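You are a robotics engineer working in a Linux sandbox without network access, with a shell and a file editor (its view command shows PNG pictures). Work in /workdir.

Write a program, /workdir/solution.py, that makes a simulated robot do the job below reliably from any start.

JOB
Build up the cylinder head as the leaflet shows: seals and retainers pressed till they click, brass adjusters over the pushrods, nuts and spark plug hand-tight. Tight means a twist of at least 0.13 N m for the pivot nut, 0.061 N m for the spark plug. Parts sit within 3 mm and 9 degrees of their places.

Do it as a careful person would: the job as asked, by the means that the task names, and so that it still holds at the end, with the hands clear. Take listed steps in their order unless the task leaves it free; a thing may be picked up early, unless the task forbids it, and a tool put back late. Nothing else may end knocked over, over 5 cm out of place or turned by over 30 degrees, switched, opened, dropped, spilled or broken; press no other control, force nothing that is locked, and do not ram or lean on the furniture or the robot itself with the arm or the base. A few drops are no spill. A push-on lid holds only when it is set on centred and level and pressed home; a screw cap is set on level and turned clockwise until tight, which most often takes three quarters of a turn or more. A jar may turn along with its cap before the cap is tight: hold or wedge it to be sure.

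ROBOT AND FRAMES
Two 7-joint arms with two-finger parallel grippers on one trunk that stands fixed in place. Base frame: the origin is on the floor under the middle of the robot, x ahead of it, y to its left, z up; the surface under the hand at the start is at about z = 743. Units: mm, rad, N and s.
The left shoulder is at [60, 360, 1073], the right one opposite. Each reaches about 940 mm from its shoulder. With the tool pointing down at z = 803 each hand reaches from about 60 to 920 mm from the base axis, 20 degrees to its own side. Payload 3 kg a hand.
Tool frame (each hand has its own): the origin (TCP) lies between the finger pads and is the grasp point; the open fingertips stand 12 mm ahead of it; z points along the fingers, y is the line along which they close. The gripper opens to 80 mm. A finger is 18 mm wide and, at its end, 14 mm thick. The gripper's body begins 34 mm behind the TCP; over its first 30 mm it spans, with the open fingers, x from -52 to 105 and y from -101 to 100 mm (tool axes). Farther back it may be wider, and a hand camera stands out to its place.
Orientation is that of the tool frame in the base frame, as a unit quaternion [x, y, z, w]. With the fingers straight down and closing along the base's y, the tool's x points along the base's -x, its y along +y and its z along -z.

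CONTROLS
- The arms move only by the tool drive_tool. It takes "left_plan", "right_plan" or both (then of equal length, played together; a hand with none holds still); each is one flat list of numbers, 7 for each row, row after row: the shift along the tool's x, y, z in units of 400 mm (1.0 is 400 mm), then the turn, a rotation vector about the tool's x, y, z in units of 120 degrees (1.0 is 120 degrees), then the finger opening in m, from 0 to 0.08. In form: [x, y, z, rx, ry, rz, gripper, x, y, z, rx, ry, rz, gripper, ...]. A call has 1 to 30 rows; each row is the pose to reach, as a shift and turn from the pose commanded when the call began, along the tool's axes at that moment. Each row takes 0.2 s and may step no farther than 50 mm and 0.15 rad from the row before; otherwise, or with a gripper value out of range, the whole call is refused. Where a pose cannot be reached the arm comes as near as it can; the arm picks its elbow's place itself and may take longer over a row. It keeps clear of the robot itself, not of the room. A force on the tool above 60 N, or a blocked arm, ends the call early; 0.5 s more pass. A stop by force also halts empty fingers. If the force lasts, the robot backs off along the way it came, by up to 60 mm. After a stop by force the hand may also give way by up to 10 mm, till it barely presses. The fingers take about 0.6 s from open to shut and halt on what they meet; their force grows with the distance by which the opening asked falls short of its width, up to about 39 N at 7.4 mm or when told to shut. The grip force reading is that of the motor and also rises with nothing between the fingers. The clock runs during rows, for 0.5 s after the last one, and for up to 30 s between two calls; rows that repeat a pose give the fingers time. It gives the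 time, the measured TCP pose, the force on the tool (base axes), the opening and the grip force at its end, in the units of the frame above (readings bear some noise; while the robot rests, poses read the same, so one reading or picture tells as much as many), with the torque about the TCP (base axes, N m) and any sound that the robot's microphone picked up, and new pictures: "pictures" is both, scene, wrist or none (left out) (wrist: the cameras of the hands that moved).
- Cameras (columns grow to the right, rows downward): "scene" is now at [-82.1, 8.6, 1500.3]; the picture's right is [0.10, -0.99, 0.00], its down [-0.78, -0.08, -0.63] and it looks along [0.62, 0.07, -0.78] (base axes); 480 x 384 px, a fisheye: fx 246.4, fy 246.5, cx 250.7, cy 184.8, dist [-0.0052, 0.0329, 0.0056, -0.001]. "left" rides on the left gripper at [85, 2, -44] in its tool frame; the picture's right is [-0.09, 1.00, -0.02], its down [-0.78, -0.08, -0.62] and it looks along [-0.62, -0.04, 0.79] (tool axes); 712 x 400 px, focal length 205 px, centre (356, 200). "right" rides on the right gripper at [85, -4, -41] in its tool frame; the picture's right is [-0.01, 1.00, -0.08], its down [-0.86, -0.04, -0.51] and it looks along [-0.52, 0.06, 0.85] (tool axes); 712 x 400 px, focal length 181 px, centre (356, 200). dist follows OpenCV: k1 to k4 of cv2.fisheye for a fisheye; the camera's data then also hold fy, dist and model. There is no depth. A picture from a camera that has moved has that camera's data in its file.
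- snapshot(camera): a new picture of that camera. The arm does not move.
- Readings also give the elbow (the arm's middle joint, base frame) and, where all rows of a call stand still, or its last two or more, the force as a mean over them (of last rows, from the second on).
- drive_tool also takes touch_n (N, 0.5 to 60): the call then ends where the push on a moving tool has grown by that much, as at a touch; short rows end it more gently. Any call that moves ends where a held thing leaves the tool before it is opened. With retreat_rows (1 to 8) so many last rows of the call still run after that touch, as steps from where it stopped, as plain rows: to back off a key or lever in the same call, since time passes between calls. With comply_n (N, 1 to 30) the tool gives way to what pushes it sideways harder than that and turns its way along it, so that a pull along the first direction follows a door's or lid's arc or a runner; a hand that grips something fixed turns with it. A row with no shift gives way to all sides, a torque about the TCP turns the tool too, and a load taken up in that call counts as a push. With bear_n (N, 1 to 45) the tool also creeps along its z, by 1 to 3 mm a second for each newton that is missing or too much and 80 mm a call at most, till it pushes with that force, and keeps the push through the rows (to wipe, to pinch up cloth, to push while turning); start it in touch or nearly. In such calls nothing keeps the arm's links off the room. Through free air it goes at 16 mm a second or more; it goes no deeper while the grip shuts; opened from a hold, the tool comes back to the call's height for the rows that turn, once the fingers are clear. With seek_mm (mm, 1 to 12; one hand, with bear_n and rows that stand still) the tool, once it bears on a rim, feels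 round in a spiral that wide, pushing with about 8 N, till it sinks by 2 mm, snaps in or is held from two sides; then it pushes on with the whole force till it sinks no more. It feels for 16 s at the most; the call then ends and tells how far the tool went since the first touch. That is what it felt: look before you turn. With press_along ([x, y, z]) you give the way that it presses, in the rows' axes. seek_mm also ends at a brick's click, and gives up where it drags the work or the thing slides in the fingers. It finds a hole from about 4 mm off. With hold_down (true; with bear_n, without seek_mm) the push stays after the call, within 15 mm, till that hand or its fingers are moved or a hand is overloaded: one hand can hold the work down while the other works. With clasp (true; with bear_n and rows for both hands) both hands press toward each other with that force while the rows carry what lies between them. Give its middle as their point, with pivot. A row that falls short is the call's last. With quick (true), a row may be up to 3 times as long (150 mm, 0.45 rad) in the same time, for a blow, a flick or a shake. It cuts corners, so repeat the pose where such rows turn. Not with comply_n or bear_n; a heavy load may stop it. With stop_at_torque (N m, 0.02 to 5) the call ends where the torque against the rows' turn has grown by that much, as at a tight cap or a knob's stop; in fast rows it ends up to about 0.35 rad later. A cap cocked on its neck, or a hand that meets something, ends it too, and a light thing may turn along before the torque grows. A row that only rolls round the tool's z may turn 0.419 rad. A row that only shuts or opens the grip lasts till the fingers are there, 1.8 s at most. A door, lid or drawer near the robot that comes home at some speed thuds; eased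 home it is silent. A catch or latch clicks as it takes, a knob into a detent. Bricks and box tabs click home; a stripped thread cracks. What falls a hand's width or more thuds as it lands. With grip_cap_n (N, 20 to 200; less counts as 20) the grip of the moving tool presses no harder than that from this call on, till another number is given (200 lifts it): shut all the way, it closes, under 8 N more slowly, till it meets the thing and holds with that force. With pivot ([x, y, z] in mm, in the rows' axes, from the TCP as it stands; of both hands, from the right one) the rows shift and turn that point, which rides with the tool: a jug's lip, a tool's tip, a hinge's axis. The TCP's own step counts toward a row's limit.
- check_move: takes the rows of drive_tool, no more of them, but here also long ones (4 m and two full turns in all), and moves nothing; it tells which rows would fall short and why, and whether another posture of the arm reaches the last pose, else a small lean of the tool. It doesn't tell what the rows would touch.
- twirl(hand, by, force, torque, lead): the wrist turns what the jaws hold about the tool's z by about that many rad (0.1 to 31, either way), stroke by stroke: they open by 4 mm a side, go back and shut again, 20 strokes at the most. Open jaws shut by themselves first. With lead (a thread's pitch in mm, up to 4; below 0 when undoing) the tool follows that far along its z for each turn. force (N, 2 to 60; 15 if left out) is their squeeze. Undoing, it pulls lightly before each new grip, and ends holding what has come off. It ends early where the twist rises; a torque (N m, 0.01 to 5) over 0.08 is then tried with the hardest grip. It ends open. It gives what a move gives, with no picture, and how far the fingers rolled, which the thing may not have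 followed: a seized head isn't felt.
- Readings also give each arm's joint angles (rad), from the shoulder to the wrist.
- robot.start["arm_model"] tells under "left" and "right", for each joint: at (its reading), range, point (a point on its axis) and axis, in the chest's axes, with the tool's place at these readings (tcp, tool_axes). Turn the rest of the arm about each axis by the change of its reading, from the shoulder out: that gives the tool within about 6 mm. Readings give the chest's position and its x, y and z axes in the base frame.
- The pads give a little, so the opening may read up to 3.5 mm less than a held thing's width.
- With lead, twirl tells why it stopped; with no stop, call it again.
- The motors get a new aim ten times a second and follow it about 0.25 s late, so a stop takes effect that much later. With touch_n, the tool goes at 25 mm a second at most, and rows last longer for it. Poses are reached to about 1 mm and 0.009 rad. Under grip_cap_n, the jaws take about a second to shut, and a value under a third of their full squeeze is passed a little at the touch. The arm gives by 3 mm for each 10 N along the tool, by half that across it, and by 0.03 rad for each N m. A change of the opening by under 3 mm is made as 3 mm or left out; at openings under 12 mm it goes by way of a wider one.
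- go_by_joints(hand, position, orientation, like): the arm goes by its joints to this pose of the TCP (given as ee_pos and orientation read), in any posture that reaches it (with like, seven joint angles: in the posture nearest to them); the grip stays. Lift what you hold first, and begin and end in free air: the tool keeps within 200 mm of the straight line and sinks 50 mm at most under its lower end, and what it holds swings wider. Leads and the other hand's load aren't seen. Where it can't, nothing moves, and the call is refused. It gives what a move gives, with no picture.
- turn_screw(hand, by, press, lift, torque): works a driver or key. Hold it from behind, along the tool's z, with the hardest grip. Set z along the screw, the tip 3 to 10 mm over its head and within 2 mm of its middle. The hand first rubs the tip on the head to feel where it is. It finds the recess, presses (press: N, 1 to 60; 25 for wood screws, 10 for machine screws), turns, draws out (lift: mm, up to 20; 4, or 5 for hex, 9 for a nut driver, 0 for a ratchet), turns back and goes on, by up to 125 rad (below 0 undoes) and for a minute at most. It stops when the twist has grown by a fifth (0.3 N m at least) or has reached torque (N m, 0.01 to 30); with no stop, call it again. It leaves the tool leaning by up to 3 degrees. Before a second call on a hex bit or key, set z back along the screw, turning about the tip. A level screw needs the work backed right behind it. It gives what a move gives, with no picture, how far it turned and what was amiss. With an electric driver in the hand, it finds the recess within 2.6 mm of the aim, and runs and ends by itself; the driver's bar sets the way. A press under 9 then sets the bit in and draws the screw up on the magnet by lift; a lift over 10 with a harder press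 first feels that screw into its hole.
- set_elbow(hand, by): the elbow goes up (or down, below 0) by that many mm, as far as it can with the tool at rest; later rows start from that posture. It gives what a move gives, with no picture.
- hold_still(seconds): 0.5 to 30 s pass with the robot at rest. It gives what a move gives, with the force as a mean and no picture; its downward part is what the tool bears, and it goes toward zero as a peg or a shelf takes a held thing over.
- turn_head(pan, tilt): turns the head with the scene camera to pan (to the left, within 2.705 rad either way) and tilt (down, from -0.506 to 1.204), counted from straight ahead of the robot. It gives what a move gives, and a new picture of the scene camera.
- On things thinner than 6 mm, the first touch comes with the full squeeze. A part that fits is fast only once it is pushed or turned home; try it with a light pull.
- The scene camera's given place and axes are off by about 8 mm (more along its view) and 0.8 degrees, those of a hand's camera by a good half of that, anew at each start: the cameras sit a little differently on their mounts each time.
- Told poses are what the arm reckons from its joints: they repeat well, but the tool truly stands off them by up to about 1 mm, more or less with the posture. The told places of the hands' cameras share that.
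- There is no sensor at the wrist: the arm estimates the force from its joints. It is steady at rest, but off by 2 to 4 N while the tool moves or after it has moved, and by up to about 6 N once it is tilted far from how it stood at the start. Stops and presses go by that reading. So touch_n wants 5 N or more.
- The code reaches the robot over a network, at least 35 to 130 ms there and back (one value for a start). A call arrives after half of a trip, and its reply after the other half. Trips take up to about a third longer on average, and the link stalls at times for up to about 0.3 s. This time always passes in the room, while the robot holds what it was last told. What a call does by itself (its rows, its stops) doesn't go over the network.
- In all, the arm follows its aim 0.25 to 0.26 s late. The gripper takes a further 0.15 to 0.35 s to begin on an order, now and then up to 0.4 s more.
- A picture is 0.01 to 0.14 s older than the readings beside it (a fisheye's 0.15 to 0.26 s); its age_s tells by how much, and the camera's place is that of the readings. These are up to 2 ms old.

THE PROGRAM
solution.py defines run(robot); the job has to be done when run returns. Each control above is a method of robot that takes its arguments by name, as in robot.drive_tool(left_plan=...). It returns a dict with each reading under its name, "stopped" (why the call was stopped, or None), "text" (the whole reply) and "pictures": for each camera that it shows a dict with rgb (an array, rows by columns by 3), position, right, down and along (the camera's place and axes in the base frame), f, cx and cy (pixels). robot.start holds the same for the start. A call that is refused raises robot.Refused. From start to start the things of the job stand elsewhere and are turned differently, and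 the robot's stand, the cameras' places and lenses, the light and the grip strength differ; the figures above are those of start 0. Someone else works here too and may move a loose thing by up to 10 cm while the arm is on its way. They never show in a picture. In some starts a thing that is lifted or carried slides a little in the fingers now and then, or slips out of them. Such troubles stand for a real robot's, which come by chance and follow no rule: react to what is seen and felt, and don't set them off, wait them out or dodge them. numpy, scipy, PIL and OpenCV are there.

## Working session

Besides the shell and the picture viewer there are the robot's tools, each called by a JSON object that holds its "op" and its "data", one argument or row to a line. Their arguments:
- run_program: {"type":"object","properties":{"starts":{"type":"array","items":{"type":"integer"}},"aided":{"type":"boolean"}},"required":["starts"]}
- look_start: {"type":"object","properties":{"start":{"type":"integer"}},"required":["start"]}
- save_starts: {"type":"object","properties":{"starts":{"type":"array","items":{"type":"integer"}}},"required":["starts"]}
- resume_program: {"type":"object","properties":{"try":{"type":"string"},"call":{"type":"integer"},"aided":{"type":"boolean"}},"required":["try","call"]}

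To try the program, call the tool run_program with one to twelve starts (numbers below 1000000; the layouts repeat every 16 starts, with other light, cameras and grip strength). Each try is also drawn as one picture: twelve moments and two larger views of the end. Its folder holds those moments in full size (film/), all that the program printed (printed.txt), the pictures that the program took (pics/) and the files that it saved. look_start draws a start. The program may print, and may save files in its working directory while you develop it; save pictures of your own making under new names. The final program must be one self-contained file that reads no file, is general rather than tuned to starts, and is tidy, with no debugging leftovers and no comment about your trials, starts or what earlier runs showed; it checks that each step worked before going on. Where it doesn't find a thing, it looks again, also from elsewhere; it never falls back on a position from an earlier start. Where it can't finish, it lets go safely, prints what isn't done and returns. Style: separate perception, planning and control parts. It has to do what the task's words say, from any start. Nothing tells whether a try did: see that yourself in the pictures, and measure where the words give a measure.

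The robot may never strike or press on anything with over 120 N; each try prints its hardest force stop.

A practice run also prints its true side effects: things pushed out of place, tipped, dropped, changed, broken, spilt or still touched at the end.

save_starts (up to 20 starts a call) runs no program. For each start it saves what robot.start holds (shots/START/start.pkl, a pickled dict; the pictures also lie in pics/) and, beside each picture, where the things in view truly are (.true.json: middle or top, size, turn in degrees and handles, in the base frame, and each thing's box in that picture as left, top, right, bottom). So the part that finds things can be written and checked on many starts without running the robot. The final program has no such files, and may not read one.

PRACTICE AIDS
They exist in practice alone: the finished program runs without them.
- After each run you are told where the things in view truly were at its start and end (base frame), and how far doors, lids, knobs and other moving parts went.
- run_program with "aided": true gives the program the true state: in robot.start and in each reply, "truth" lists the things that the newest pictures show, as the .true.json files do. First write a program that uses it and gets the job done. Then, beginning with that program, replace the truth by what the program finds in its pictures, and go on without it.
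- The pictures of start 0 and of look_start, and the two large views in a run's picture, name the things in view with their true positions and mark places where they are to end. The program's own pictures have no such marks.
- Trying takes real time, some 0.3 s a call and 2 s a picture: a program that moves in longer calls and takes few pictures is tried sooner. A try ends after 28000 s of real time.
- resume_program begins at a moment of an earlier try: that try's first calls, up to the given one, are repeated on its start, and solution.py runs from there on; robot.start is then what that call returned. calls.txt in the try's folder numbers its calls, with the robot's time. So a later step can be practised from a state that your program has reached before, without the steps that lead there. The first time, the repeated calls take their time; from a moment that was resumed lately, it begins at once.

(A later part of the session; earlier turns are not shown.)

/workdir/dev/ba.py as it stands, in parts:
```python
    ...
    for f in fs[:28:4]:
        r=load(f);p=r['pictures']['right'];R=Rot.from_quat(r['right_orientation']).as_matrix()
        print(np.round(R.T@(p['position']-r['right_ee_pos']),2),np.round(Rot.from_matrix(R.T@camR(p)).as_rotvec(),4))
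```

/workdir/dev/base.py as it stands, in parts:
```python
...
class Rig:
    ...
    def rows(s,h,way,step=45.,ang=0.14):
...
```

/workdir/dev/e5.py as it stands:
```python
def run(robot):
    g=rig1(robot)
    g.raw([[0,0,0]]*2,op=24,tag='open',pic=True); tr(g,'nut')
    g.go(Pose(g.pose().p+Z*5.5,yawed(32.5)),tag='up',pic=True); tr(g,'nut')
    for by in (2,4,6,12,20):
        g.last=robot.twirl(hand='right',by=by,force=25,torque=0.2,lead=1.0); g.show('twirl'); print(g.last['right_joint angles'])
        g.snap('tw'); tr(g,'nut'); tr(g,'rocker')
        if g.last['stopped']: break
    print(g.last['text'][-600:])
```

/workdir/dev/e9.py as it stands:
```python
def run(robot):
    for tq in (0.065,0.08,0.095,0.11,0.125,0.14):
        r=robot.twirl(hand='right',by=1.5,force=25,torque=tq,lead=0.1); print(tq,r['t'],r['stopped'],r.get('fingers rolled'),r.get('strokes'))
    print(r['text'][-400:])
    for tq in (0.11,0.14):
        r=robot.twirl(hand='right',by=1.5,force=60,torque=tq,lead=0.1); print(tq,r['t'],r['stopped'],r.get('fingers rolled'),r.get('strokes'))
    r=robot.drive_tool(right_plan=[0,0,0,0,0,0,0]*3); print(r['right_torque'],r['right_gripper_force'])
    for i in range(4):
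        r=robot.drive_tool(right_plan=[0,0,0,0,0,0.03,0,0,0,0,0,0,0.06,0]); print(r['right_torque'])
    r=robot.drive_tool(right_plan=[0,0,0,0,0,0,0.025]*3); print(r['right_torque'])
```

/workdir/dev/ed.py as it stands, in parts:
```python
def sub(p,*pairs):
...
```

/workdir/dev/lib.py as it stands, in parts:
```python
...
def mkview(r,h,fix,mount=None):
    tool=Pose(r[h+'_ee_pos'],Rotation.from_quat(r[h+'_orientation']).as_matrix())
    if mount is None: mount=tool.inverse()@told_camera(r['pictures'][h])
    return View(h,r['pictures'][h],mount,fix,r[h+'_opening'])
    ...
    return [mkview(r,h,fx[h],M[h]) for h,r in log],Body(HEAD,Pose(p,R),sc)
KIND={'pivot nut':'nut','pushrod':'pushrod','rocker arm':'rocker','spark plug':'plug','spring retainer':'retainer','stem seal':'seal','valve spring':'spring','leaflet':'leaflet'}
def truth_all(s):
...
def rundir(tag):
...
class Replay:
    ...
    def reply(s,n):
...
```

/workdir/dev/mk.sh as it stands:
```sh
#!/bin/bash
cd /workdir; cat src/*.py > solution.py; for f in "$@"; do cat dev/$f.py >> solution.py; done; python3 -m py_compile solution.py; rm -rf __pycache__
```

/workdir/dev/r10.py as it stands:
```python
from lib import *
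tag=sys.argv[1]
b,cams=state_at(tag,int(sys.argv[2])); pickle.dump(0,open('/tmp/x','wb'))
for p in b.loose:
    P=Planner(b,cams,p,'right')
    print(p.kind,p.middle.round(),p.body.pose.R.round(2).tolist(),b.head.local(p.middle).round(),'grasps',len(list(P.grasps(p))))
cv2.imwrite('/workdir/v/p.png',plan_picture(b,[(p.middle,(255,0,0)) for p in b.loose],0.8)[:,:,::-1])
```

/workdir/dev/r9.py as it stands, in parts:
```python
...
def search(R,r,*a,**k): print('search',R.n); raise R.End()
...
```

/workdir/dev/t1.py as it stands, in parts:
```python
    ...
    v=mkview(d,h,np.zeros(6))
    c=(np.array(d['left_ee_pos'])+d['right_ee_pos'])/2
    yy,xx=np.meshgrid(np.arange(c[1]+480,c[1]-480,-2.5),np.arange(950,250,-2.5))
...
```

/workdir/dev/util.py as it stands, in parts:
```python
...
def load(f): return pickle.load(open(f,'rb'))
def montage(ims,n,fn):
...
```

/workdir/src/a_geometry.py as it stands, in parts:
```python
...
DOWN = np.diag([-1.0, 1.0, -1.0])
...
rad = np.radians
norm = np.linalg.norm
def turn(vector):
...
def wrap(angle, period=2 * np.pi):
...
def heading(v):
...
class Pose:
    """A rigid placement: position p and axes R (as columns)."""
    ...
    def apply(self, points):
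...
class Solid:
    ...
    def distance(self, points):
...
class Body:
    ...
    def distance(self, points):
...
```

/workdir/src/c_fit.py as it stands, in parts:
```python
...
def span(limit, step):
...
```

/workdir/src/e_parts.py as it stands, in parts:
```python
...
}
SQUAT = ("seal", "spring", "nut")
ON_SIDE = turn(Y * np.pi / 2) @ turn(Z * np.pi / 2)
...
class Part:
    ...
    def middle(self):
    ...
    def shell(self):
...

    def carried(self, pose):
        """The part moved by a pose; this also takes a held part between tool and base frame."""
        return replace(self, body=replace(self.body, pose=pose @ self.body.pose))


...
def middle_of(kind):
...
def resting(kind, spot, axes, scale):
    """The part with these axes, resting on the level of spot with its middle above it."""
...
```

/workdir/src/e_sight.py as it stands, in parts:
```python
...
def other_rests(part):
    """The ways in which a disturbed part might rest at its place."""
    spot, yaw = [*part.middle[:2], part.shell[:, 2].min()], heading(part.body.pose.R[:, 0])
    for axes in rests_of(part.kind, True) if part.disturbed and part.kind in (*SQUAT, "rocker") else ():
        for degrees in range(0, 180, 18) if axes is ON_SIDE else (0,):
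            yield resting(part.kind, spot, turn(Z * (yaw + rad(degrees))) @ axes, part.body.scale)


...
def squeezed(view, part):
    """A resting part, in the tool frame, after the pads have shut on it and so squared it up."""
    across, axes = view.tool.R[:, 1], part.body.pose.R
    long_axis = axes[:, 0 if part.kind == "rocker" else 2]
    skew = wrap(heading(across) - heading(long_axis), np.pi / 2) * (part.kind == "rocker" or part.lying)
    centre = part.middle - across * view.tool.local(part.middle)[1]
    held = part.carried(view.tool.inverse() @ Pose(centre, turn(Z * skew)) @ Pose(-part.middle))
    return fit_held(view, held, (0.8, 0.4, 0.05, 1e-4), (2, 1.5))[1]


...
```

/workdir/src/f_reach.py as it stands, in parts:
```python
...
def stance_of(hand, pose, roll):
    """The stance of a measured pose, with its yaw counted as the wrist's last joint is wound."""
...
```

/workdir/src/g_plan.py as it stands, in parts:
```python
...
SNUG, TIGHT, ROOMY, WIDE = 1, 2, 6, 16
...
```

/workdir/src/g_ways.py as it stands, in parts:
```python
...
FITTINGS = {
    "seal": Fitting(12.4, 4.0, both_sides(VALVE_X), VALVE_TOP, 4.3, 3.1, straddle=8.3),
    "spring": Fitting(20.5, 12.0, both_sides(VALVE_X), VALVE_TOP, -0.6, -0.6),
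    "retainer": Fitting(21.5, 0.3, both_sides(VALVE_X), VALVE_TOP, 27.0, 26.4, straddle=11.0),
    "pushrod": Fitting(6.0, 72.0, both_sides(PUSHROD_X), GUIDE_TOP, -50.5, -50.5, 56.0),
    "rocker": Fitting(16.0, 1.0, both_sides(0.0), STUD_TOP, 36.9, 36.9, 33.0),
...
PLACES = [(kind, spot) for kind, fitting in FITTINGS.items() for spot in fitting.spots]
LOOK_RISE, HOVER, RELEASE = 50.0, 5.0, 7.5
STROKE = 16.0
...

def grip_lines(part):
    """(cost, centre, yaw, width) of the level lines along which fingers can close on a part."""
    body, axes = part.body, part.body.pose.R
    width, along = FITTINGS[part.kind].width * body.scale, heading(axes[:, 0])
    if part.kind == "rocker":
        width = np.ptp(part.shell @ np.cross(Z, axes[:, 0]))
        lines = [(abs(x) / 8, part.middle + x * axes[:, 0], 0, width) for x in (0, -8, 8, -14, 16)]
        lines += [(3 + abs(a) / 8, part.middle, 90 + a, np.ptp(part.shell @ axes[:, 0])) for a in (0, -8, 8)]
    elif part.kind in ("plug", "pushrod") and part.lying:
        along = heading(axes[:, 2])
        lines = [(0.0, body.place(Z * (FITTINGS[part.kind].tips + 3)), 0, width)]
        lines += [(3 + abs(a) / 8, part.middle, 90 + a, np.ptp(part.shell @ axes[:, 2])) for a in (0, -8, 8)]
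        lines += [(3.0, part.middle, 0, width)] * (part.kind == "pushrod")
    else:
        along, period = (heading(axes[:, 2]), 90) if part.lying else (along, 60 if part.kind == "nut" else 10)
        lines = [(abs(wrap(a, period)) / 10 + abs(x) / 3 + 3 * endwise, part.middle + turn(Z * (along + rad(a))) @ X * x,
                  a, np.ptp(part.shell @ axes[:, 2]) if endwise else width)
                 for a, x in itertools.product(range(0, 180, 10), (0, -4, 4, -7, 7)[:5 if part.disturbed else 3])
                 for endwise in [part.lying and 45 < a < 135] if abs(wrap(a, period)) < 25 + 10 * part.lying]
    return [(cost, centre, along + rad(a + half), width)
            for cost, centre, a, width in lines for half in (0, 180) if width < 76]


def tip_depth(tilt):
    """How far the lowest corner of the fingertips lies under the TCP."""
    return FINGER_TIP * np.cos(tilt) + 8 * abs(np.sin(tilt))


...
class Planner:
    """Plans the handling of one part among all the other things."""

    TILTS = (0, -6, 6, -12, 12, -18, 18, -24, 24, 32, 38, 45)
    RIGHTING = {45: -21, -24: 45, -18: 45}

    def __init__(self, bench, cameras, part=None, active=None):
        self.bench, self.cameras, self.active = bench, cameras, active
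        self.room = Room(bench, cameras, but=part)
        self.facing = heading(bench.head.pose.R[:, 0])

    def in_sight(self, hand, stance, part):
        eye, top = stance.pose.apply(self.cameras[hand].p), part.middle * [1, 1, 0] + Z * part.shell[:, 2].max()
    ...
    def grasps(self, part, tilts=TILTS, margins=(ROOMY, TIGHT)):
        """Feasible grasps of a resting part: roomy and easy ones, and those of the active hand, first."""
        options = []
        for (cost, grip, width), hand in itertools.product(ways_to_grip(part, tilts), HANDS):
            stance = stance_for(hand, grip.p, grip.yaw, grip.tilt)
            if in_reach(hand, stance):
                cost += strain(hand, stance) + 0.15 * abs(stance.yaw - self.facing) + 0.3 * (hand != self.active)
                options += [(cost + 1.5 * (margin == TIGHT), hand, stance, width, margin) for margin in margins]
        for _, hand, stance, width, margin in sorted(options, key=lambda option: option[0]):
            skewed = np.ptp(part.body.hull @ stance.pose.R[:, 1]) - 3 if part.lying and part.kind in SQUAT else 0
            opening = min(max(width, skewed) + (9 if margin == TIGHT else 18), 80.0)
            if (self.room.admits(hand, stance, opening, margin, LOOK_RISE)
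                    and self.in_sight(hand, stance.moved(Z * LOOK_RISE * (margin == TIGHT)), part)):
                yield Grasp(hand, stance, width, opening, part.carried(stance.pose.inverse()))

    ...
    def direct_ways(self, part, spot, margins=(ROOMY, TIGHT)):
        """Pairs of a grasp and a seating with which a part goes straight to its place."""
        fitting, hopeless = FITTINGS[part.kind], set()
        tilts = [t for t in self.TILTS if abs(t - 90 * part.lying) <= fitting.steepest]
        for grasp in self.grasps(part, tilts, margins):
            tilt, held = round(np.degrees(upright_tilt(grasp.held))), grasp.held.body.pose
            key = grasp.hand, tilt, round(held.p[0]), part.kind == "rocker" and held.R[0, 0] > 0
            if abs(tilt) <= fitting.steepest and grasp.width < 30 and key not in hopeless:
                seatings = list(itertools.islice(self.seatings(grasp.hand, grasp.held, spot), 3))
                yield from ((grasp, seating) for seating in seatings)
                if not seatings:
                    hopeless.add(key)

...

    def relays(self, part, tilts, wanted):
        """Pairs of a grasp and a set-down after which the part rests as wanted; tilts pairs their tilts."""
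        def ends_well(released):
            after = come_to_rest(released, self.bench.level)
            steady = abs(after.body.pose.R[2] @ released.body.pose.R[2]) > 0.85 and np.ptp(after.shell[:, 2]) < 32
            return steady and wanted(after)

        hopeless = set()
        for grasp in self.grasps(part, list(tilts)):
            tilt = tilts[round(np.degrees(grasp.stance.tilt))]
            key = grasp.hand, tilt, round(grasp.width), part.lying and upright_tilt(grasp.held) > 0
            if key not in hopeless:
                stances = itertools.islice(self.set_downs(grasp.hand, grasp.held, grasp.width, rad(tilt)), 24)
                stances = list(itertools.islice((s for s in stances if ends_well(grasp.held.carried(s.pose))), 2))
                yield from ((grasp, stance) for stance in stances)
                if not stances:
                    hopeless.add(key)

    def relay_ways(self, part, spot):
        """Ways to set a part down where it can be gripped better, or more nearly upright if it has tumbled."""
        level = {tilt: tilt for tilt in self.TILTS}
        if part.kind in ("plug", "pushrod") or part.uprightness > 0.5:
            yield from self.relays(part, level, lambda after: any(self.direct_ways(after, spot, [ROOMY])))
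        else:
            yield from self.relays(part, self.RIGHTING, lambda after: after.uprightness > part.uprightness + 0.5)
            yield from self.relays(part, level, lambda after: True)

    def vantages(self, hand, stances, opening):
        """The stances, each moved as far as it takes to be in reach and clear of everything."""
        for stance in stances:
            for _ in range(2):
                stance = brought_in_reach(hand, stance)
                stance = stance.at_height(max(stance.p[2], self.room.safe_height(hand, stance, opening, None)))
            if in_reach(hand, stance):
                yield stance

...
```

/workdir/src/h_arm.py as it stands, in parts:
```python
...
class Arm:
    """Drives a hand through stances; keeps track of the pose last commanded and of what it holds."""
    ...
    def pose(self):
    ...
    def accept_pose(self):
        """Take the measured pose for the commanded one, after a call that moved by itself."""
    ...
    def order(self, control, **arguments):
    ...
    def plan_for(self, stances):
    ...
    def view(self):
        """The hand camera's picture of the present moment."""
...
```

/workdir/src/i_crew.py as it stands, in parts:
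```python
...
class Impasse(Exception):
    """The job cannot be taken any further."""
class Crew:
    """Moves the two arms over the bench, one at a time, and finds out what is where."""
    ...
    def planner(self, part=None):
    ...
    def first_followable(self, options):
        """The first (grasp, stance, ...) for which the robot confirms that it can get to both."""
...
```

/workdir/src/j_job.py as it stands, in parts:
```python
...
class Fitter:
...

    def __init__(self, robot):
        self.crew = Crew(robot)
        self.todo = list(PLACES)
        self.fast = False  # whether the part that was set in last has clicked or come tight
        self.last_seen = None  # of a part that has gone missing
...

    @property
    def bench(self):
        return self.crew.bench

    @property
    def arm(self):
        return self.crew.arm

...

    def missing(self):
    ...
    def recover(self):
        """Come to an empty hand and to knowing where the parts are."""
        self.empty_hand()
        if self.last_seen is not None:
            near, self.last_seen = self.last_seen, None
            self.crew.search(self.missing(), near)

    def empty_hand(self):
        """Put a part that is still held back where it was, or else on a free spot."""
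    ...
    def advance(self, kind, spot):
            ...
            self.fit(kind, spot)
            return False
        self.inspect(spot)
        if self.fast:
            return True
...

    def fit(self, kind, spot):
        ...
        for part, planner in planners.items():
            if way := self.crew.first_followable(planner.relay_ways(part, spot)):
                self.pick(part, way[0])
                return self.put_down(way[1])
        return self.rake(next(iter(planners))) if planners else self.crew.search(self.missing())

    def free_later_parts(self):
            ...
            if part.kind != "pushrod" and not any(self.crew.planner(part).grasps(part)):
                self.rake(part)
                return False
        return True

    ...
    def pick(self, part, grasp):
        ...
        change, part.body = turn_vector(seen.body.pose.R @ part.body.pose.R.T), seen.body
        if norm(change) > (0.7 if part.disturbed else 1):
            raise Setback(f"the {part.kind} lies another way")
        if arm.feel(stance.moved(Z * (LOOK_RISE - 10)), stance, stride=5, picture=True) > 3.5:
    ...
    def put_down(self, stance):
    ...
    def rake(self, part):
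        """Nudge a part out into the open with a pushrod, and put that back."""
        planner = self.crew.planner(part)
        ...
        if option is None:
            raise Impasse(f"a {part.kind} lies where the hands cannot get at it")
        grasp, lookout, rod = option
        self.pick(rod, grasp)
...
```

View /workdir/v/a.png

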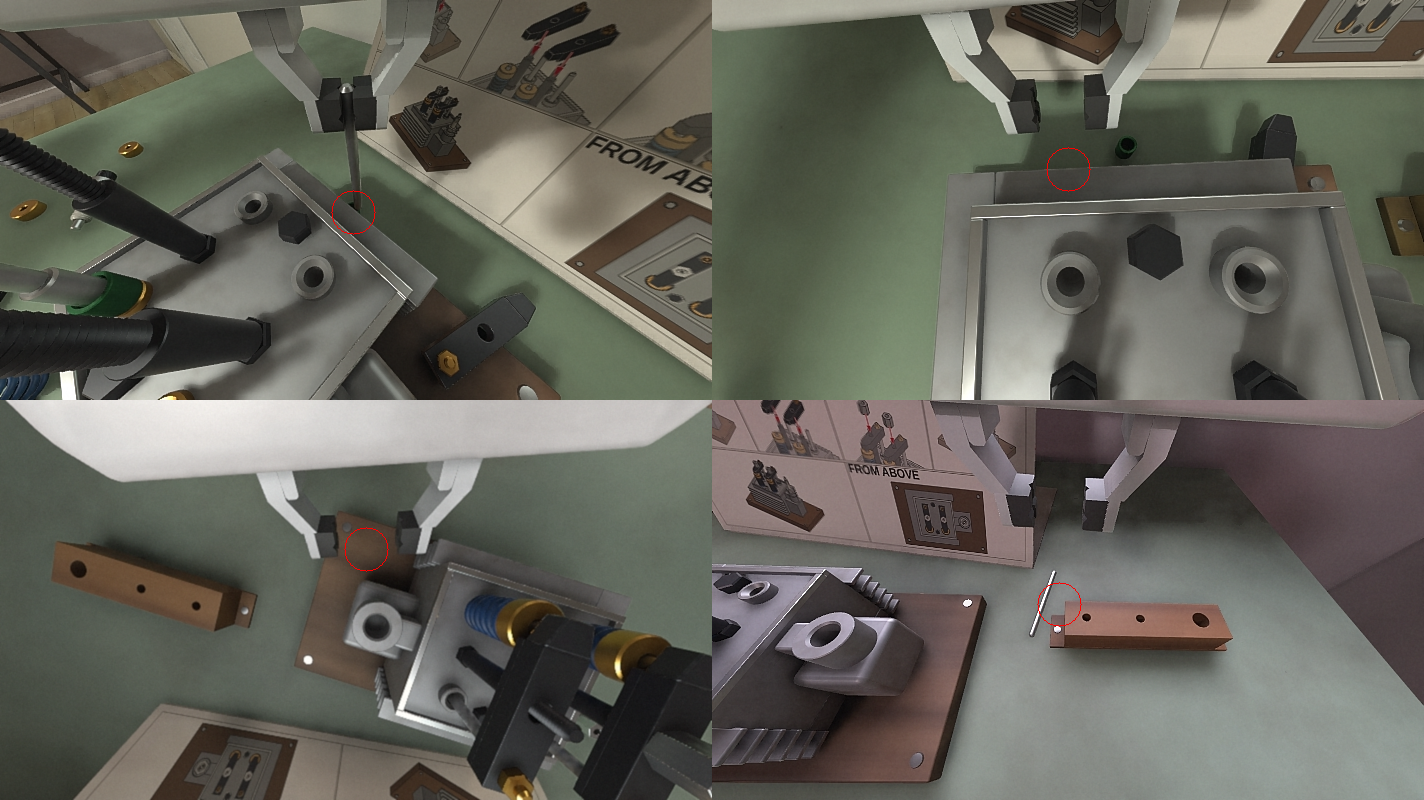

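```bash
cd /workdir/dev && python3 - <<'EOF'
from lib import *
L=load(rundir(84)+'/log.pkl'); last=None
for n,(name,kw,r) in enumerate(L[:210]):
    if isinstance(r,str): continue
    T=[(t['centre']) for t in r.get('truth',[]) if t['name']=='pushrod']
    if T and T!=last and n>180: print(n,T); last=T
EOF
python3 calls.py 84 192 208 | cut -c1-130
cat > x.py <<'EOF'
from ed import sub
sub('g_ways.py',
(("def grip_lines(","def tip_depth"),
'''def grip_lines(part):
    """(cost, centre, yaw, width) of the level lines along which fingers can close on a part."""
    body, kind = part.body, part.kind
    width, length = FITTINGS[kind].width * body.scale, np.ptp(part.shell @ part.level_axis)
    if kind == "rocker":
        width = np.ptp(part.shell @ np.cross(Z, part.level_axis))
        lines = [(abs(x) / 8, x, 0, width) for x in (0, -8, 8, -14, 16)]
    elif kind in SQUAT or not part.lying:
        period = 90 if part.lying else 60 if kind == "nut" else 10
        lines = [(abs(wrap(a, period)) / 10 + abs(x) / 3 + 3 * endwise, x, a, length if endwise else width)
                 for a, x in itertools.product(range(0, 180, 10), span(8 if part.lying else 4, 4))
                 for endwise in [part.lying and 45 < a < 135] if abs(wrap(a, period)) < 25 + 10 * part.lying]
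    else:
        lines = [(3 * bool(rank), (z - middle_of(kind)[2]) * body.scale, 0, across * body.scale)
                 for rank, (z, across) in enumerate(HOLDS[kind])]
    if kind == "rocker" or (kind == "plug" and part.lying):
        lines += [(4 + abs(a) / 8 + abs(x) / 3, x, 90 + a, length) for a in (0, -8, 8) for x in (0, -4, 4)]
    along = heading(part.level_axis)
    return [(cost, part.middle + x * turn(Z * (along + rad(a))) @ X, along + rad(a + half), width)
            for cost, x, a, width in lines for half in (0, 180) if width < 76]


'''),
('''LOOK_RISE, HOVER''','''# Where long parts that lie flat can be gripped, the best place first: height on the part, and width there.
HOLDS = {"plug": ((47, 13.0), (16, 20.6), (5, 14.0), (57, 13.0)), "pushrod": ((76, 6.0), (45, 6.0), (14, 6.0))}
LOOK_RISE, HOVER'''),
('''options += [(cost + 1.5 * (margin == TIGHT), hand''','''options += [(cost + 1.5 * (margin < ROOMY), hand'''),
('''(9 if margin == TIGHT else 18)''','''(9 if margin < ROOMY else 18)'''),
('''LOOK_RISE * (margin == TIGHT)''','''LOOK_RISE * (margin < ROOMY)'''),
('''    def relays(self, part, tilts, wanted):''','''    def relays(self, part, tilts=LEVEL, wanted=bool, margins=(ROOMY, TIGHT)):'''),
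('''self.grasps(part, list(tilts))''','''self.grasps(part, list(tilts), margins)'''),
('''    RIGHTING = ''','''    LEVEL = dict(zip(TILTS, TILTS))
    RIGHTING = '''),
(('''        level = {tilt: tilt''','''    def vantages'''),
'''        if part.kind in HOLDS or part.uprightness > 0.5:
            yield from self.relays(part, wanted=lambda after: any(self.direct_ways(after, spot, [ROOMY])))
        else:
            yield from self.relays(part, self.RIGHTING, lambda after: after.uprightness > part.uprightness + 0.5)
            yield from self.relays(part)

'''),
('''and grasp.width < 30 and key''','''and grasp.width < 1.2 * fitting.width and key'''),
)
sub('e_parts.py',
('SQUAT = ("seal", "spring", "nut")','SQUAT = ("seal", "spring", "retainer", "nut")'),
('''    def carried(self, pose):''','''    @property
    def level_axis(self):
        """The level axis of a resting part along which it is usually gripped."""
        return self.body.pose.R[:, 2 if self.lying and self.kind != "rocker" else 0]

    def carried(self, pose):'''))
sub('e_sight.py',
('''heading(part.body.pose.R[:, 0])
    for axes in rests_of''','''heading(part.level_axis)
    for axes in rests_of'''),
('range(0, 180, 18) if axes is ON_SIDE','range(-90, 90, 18) if axes is ON_SIDE'),
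(('''    across, axes = view.tool''','''    centre = part.middle'''),'''    across = view.tool.R[:, 1]
    skew = wrap(heading(across) - heading(part.level_axis), np.pi / 2) * (part.kind == "rocker" or part.lying)
'''))
sub('j_job.py',
('''        if norm(change) > (0.7 if part.disturbed else 1):
''','''        if norm(change) > 1:
            part.disturbed = False
'''),
('''            if way := self.crew.first_followable(planner.relay_ways(part, spot)):
                self.pick(part, way[0])
                return self.put_down(way[1])
        return self.rake(next(iter(planners))) if planners else self.crew.search(self.missing())
''','''            if self.relay(part, planner.relay_ways(part, spot)):
                return None
        return self.free(*planners) if planners else self.crew.search(self.missing())

    def relay(self, part, ways):
        if way := self.crew.first_followable(ways):
            self.pick(part, way[0])
            self.put_down(way[1])
        return bool(way)

    def free(self, *parts):
        """Get at one of these parts: by raking it out, by clearing a neighbour away, or by a very close grip."""
        for part in parts:
            neighbours = [p for p in self.bench.loose if p is not part and p.body.distance(part.shell).min() < 35
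                          and (p.lying or p.kind != "pushrod")]
            if (self.rake(part) or any(self.relay(p, self.crew.planner(p).relays(p)) for p in neighbours)
                    or any(self.relay(part, self.crew.planner(part).relays(part, margins=[m])) for m in (SNUG, 0))):
                return
        raise Impasse(f"a {parts[0].kind} lies where the hands cannot get at it")
'''),
('''                self.rake(part)
                return False
''','''                if self.rake(part):
                    return False
'''),
('''and put that back."""''','''and put that back; gives whether that was possible."""'''),
('''            raise Impasse(f"a {part.kind} lies where the hands cannot get at it")
        grasp, lookout''','''            return False
        grasp, lookout'''),
('''        self.empty_hand()

    def withdraw''','''        self.empty_hand()
        return True

    def withdraw'''))
EOF
python3 x.py; ./mk.sh drop rec; python3 t10.py; python3 r10.py 78 10000 | grep plug
```

```text
181 [[742.0, -347.0, 744.0], [698.0, -429.0, 788.0]]
198 [[742.0, -347.0, 744.0], [698.0, -430.0, 788.0]]
199 [[742.0, -347.0, 744.0], [719.0, -138.0, 886.0]]
200 [[742.0, -347.0, 744.0], [719.0, -139.0, 872.0]]
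201 [[742.0, -347.0, 744.0], [719.0, -139.0, 869.0]]
202 [[742.0, -347.0, 744.0], [718.0, -138.0, 814.0]]
192 drive r 3 t425 665.1 -174.0 864.2 F -2 -1 2 op 11.2    
193 drive r 4 t427 665.0 -173.4 899.2 F -1 0 0 op 11.2    
194 drive r 3 t428 664.8 -174.1 899.8 F 0 -1 0 op 50.2 P   
195 check_move every row is in reach
196 drive r 12 t432 699.8 -429.5 875.6 F -1 -1 0 op 23.1 P   
197 drive r 14 t436 699.0 -429.8 825.8 F -2 -1 1 op 23.1 P   
198 drive r 2 t438 699.1 -429.7 825.9 F -1 -1 1 op 4.4 P   
199 drive r 17 t442 719.4 -138.7 924.6 F -1 -1 0 op 4.4    
200 drive r 6 t443 719.0 -139.0 910.6 F -2 -1 0 op 4.4 P   
201 drive r 3 t445 719.1 -139.0 907.2 F -1 -1 0 op 4.4    
202 drive r 22 t450 719.2 -138.7 852.0 F -1 1 0 op 4.4  TOUCH  
203 drive r 2 t451 719.2 -138.7 852.0 F -1 1 0 op 13.4    
204 drive r 4 t453 718.8 -139.3 899.6 F -1 1 -1 op 13.4    
205 drive r 3 t454 718.8 -139.2 900.0 F -2 1 0 op 50.4 P   
206 check_move every row is in reach
207 drive r 11 t458 710.1 -360.0 875.0 F -1 -1 0 op 23.4 P   
208 drive r 4 t460 680.4 -356.4 913.3 F -2 1 -1 op 80.0 P   
rocker [('left', 63, -18, 45, 1), 'direct'] 0.4
rocker [('left', 63, -18, 45, 1), 'direct'] 0.4
rocker [('left', 63, -18, 45, 0), ('left', 63, -18, 45, 1), 'direct'] 1.6
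seal [('left', 12, -18, 45, 1), 'direct'] 0.3
spring [('left', 19, -18, 45, 1), 'direct'] 0.3
nut [('left', 13, -18, 45, 1), 'direct'] 0.3
pushrod [('left', 6, 0, 0, 0), 'direct'] 0.4
plug [ 624. -414.  758.] [[0.53, 0.0, -0.85], [-0.85, -0.0, -0.53], [-0.0, 1.0, 0.0]] [  83. -252.  -72.] grasps 26
```

```bash
cd /workdir/dev && python3 - <<'EOF'
from lib import *
L=load(rundir(84)+'/log.pkl'); last=None
for n,(name,kw,r) in enumerate(L[:185]):
    if isinstance(r,str): continue
    T=[(t['centre']) for t in r.get('truth',[]) if t['name']=='pushrod' and t['centre'][1]>-400]
    if T and T!=last: print(n,T); last=T
EOF
python3 calls.py 84 92 112 | cut -c1-130
```

```text
0 [[709.0, -360.0, 788.0]]
86 [[706.0, -363.0, 788.0]]
110 [[742.0, -347.0, 744.0]]
92 drive r 15 t215 508.0 -105.4 816.6 F 0 0 0 op 37.1 P   
93 drive r 14 t219 506.6 -105.5 766.9 F 0 0 0 op 37.1 P   
94 drive r 2 t220 506.5 -105.5 766.9 F -1 0 0 op 18.9 P   
95 drive r 17 t225 669.2 -132.3 900.0 F -1 -1 0 op 18.9    
96 drive r 6 t226 669.8 -132.6 885.4 F -2 0 2 op 18.9 P   
97 drive r 3 t228 670.1 -132.8 883.1 F -2 -1 1 op 18.9    
98 drive r 17 t231 669.9 -132.7 857.3 F -1 0 0 op 18.9  TOUCH  
99 drive r 8 t234 669.2 -132.4 843.8 F -1 0 1 op 18.9  bear_=9 seek_=3 it sank and bears again, or is held from two sides  
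100 drive r 3 t235 669.3 -132.4 843.8 F -1 0 1 op 18.9  TOUCH  
101 drive r 2 t237 669.3 -132.4 843.7 F -1 0 0 op 26.9    
102 drive r 5 t238 669.0 -132.6 900.0 F 0 0 0 op 26.9    
103 drive r 3 t240 669.8 -132.9 900.0 F -1 0 1 op 49.9 P   
104 check_move every row is in reach
105 drive r 15 t244 751.5 -356.9 805.4 F -1 0 1 op 38.0 P   
106 check_move every row is in reach
107 drive r 5 t247 751.8 -357.0 805.7 F -1 0 0 op 38.0 P   
108 drive r 14 t251 752.7 -356.4 755.9 F -1 -1 1 op 38.0 P   
109 drive r 2 t252 752.7 -356.4 756.0 F -1 -1 1 op 18.7 P   
110 drive r 25 t258 563.3 101.9 775.3 F -2 0 0 op 18.7    
111 drive r 11 t260 563.1 102.3 756.1 F -1 0 0 op 18.7  TOUCH  
112 drive r 2 t262 563.1 102.3 756.1 F -1 0 0 op 29.6    
```

```bash
cd /workdir/dev && python3 - <<'EOF'
from lib import *
R=Replay(84); ims=[]
for n in range(80,116):
    r=R.log[n][2]
    if isinstance(r,str) or 'right_ee_pos' not in r: continue
    P=Pose(r['right_ee_pos'],Rotation.from_quat(r['right_orientation']).as_matrix()); s=stance_of('right',P,r['right_joint angles'][6])
    if n<92 or n>104: print(n,P.p,np.degrees([s.yaw,s.tilt]).round(),[(t['name'][:7],t['centre']) for t in r.get('truth',[]) if t['name'] in('pushrod','valve spring') and -400<t['centre'][1]<-250],r.get('heard'))
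    if n in (107,108,109,89): ims.append(R.reply(n)['pictures']['right']['rgb'][::-1,::-1])
montage(ims,2,'/workdir/v/a.png')
r=R.log[109][2]; P=Pose(r['right_ee_pos'],Rotation.from_quat(r['right_orientation']).as_matrix()); rows=np.reshape(R.log[110][1]['right_plan'],(-1,7)); print(np.c_[P.apply(rows[:,:3]*400),norm(rows[:,3:6],axis=1)*120].round())
EOF
```

```text
80 [ 664.2 -174.   900.4] [-7.  0.] [('valve s', [726.0, -303.0, 754.0]), ('pushrod', [709.0, -360.0, 788.0])] None
81 [ 664.7 -173.6  899.5] [-7.  0.] [('valve s', [726.0, -303.0, 754.0]), ('pushrod', [709.0, -360.0, 788.0])] None
83 [ 726.1 -301.5  817.3] [103.   6.] [('valve s', [726.0, -303.0, 754.0]), ('pushrod', [709.0, -360.0, 788.0])] None
84 [ 726.3 -302.7  767.1] [103.   6.] [('valve s', [726.0, -303.0, 754.0]), ('pushrod', [709.0, -360.0, 788.0])] None
85 [ 726.4 -302.8  767.2] [103.   6.] [('valve s', [726.0, -302.0, 754.0]), ('pushrod', [709.0, -360.0, 788.0])] None
86 [ 720.5 -285.5  916.3] [96.  6.] [('valve s', [751.0, -356.0, 752.0]), ('pushrod', [706.0, -363.0, 788.0])] thud
87 [ 720.4 -285.5  916.3] [96.  6.] [('valve s', [751.0, -356.0, 752.0]), ('pushrod', [706.0, -363.0, 788.0])] None
88 [ 690.2 -281.9  912.5] [-7.  0.] [('valve s', [751.0, -356.0, 752.0]), ('pushrod', [706.0, -363.0, 788.0])] None
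89 [ 711.4 -314.2  912.4] [73. -0.] [('valve s', [751.0, -356.0, 752.0]), ('pushrod', [706.0, -363.0, 788.0])] None
90 [ 708.6 -258.   912.5] [-67.  -0.] [('valve s', [751.0, -356.0, 752.0]), ('pushrod', [706.0, -363.0, 788.0])] None
105 [ 751.5 -356.9  805.4] [-12.  -0.] [('valve s', [751.0, -356.0, 752.0]), ('pushrod', [706.0, -363.0, 788.0])] None
107 [ 751.8 -357.   805.7] [-12.   0.] [('valve s', [751.0, -356.0, 752.0]), ('pushrod', [706.0, -363.0, 788.0])] None
108 [ 752.7 -356.4  755.9] [-12.   0.] [('valve s', [751.0, -356.0, 752.0]), ('pushrod', [706.0, -363.0, 788.0])] None
109 [ 752.7 -356.4  756. ] [-12.   0.] [('valve s', [753.0, -356.0, 752.0]), ('pushrod', [706.0, -363.0, 788.0])] None
110 [563.3 101.9 775.3] [-7. -0.] [('pushrod', [742.0, -347.0, 744.0])] None
111 [563.1 102.3 756.1] [-7.  0.] [('pushrod', [742.0, -347.0, 744.0])] None
112 [563.1 102.3 756.1] [-7.  0.] [('pushrod', [742.0, -347.0, 744.0])] None
113 [562.5 102.  799.4] [-7.  0.] [('pushrod', [742.0, -347.0, 744.0])] None
115 [562.8 102.9 807. ] [ -7. -18.] [('pushrod', [742.0, -347.0, 744.0])] None
[[ 753. -356.  768.    0.]
 [ 753. -356.  793.    0.]
 [ 753. -357.  830.    0.]
 [ 753. -357.  868.    0.]
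 [ 753. -357.  892.    0.]
 [ 753. -357.  905.    0.]
 [ 747. -344.  905.    0.]
 [ 737. -318.  905.    0.]
 [ 721. -280.  905.    1.]
 [ 705. -242.  905.    1.]
 [ 690. -204.  905.    2.]
 [ 674. -166.  905.    2.]
 [ 658. -127.  905.    3.]
 [ 642.  -89.  905.    3.]
 [ 627.  -51.  905.    3.]
 [ 611.  -13.  905.    4.]
 [ 595.   25.  906.    4.]
 [ 579.   64.  906.    5.]
 [ 569.   89.  906.    5.]
 [ 563.  102.  906.    5.]
 [ 563.  102.  891.    5.]
 [ 563.  102.  863.    5.]
 [ 563.  102.  820.    5.]
 [ 563.  102.  791.    5.]
 [ 563.  102.  777.    5.]]
```

View /workdir/v/a.png

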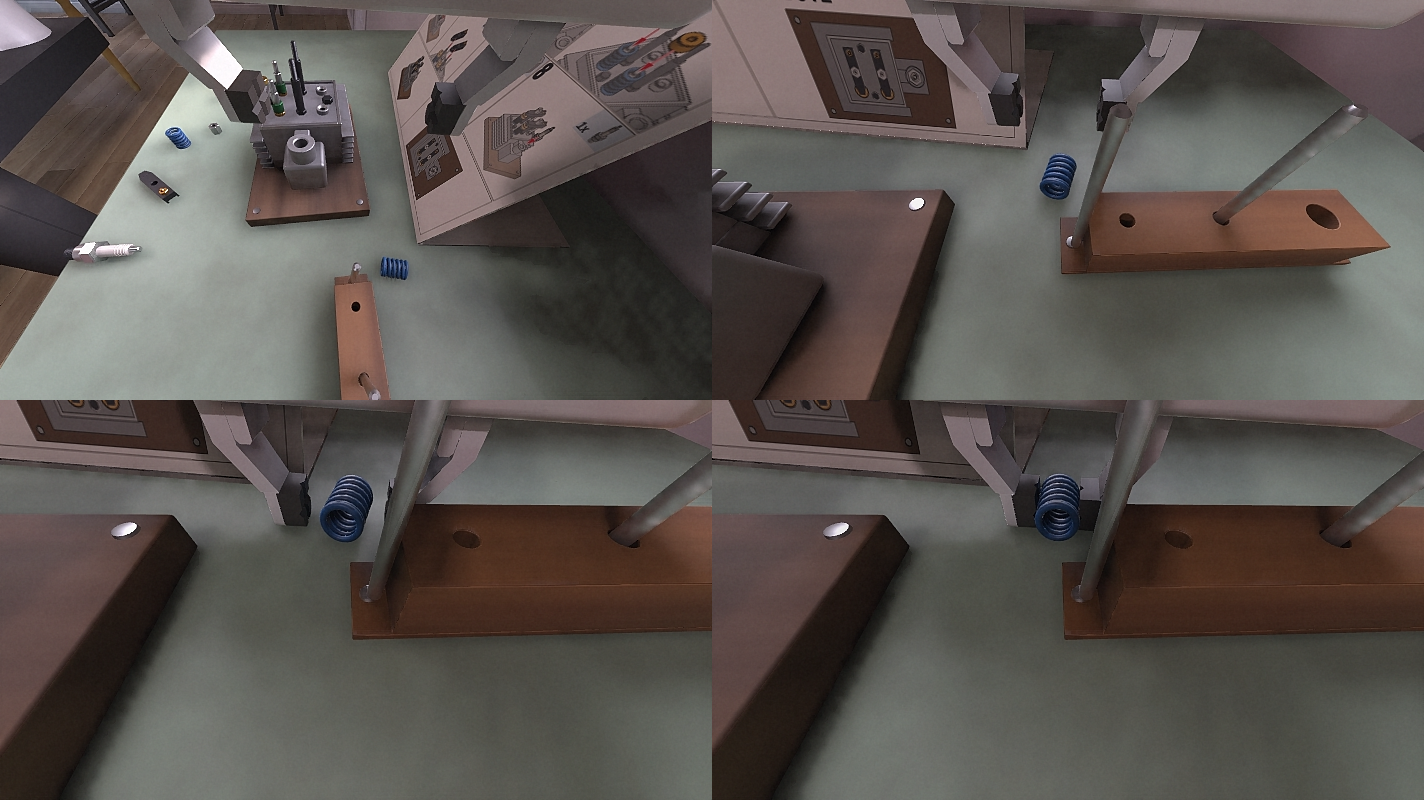

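```bash
cd /workdir/dev && cat > drop.py <<'EOF'

_play=Arm.play; _dropped=Counter()
def _mode(robot): return int(round(robot.start['pictures']['left']['f']*10))%3
def _dropping(self,rows,picture=False,**options):
    m=_mode(self.robot)
    if m and self.held is not None and len(rows)>11 and not options and (self.held.kind!='pushrod' or m==1) and not _dropped[self.held.kind] and self.held_width<30:
        _dropped[self.held.kind]+=1; k=int(4+(abs(self.pose.p[0])*10)%6); plan=self.plan_for(rows[:k+3]+[rows[k+2]]*5); v=plan[f'{self.hand}_plan']
        for i in range(k,k+3): v[7*i+6]=(self.held_width+8)/1000
        self.order(self.robot.drive_tool,**plan,pictures='none'); self.accept_pose(); print('DROP',k,end=' ')
        return _play(self,[self.stance]*4)
    return _play(self,rows,picture,**options)
Arm.play=_dropping
_survey=Crew.survey; _ctr=come_to_rest
def _plain_rest(part,level):
    r=_ctr(part,level)
    if r.uprightness*part.uprightness<-0.5: r.body=resting(r.kind,[*r.middle[:2],level],r.body.pose.R@DOWN,r.body.scale)
    return r
def _flipping(self,kinds):
    _survey(self,kinds)
    if _mode(self.arm.robot)==0:
        print('FLIP'); globals()['come_to_rest']=_plain_rest
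        for kind in ('seal','retainer','nut','spring'):
            p=next(p for p in self.bench.loose if p.kind==kind); p.body=resting(kind,[*p.middle[:2],p.shell[:,2].min()],p.body.pose.R@DOWN,p.body.scale)
Crew.survey=_flipping
EOF
./mk.sh drop rec
```

```text
(no output)
```

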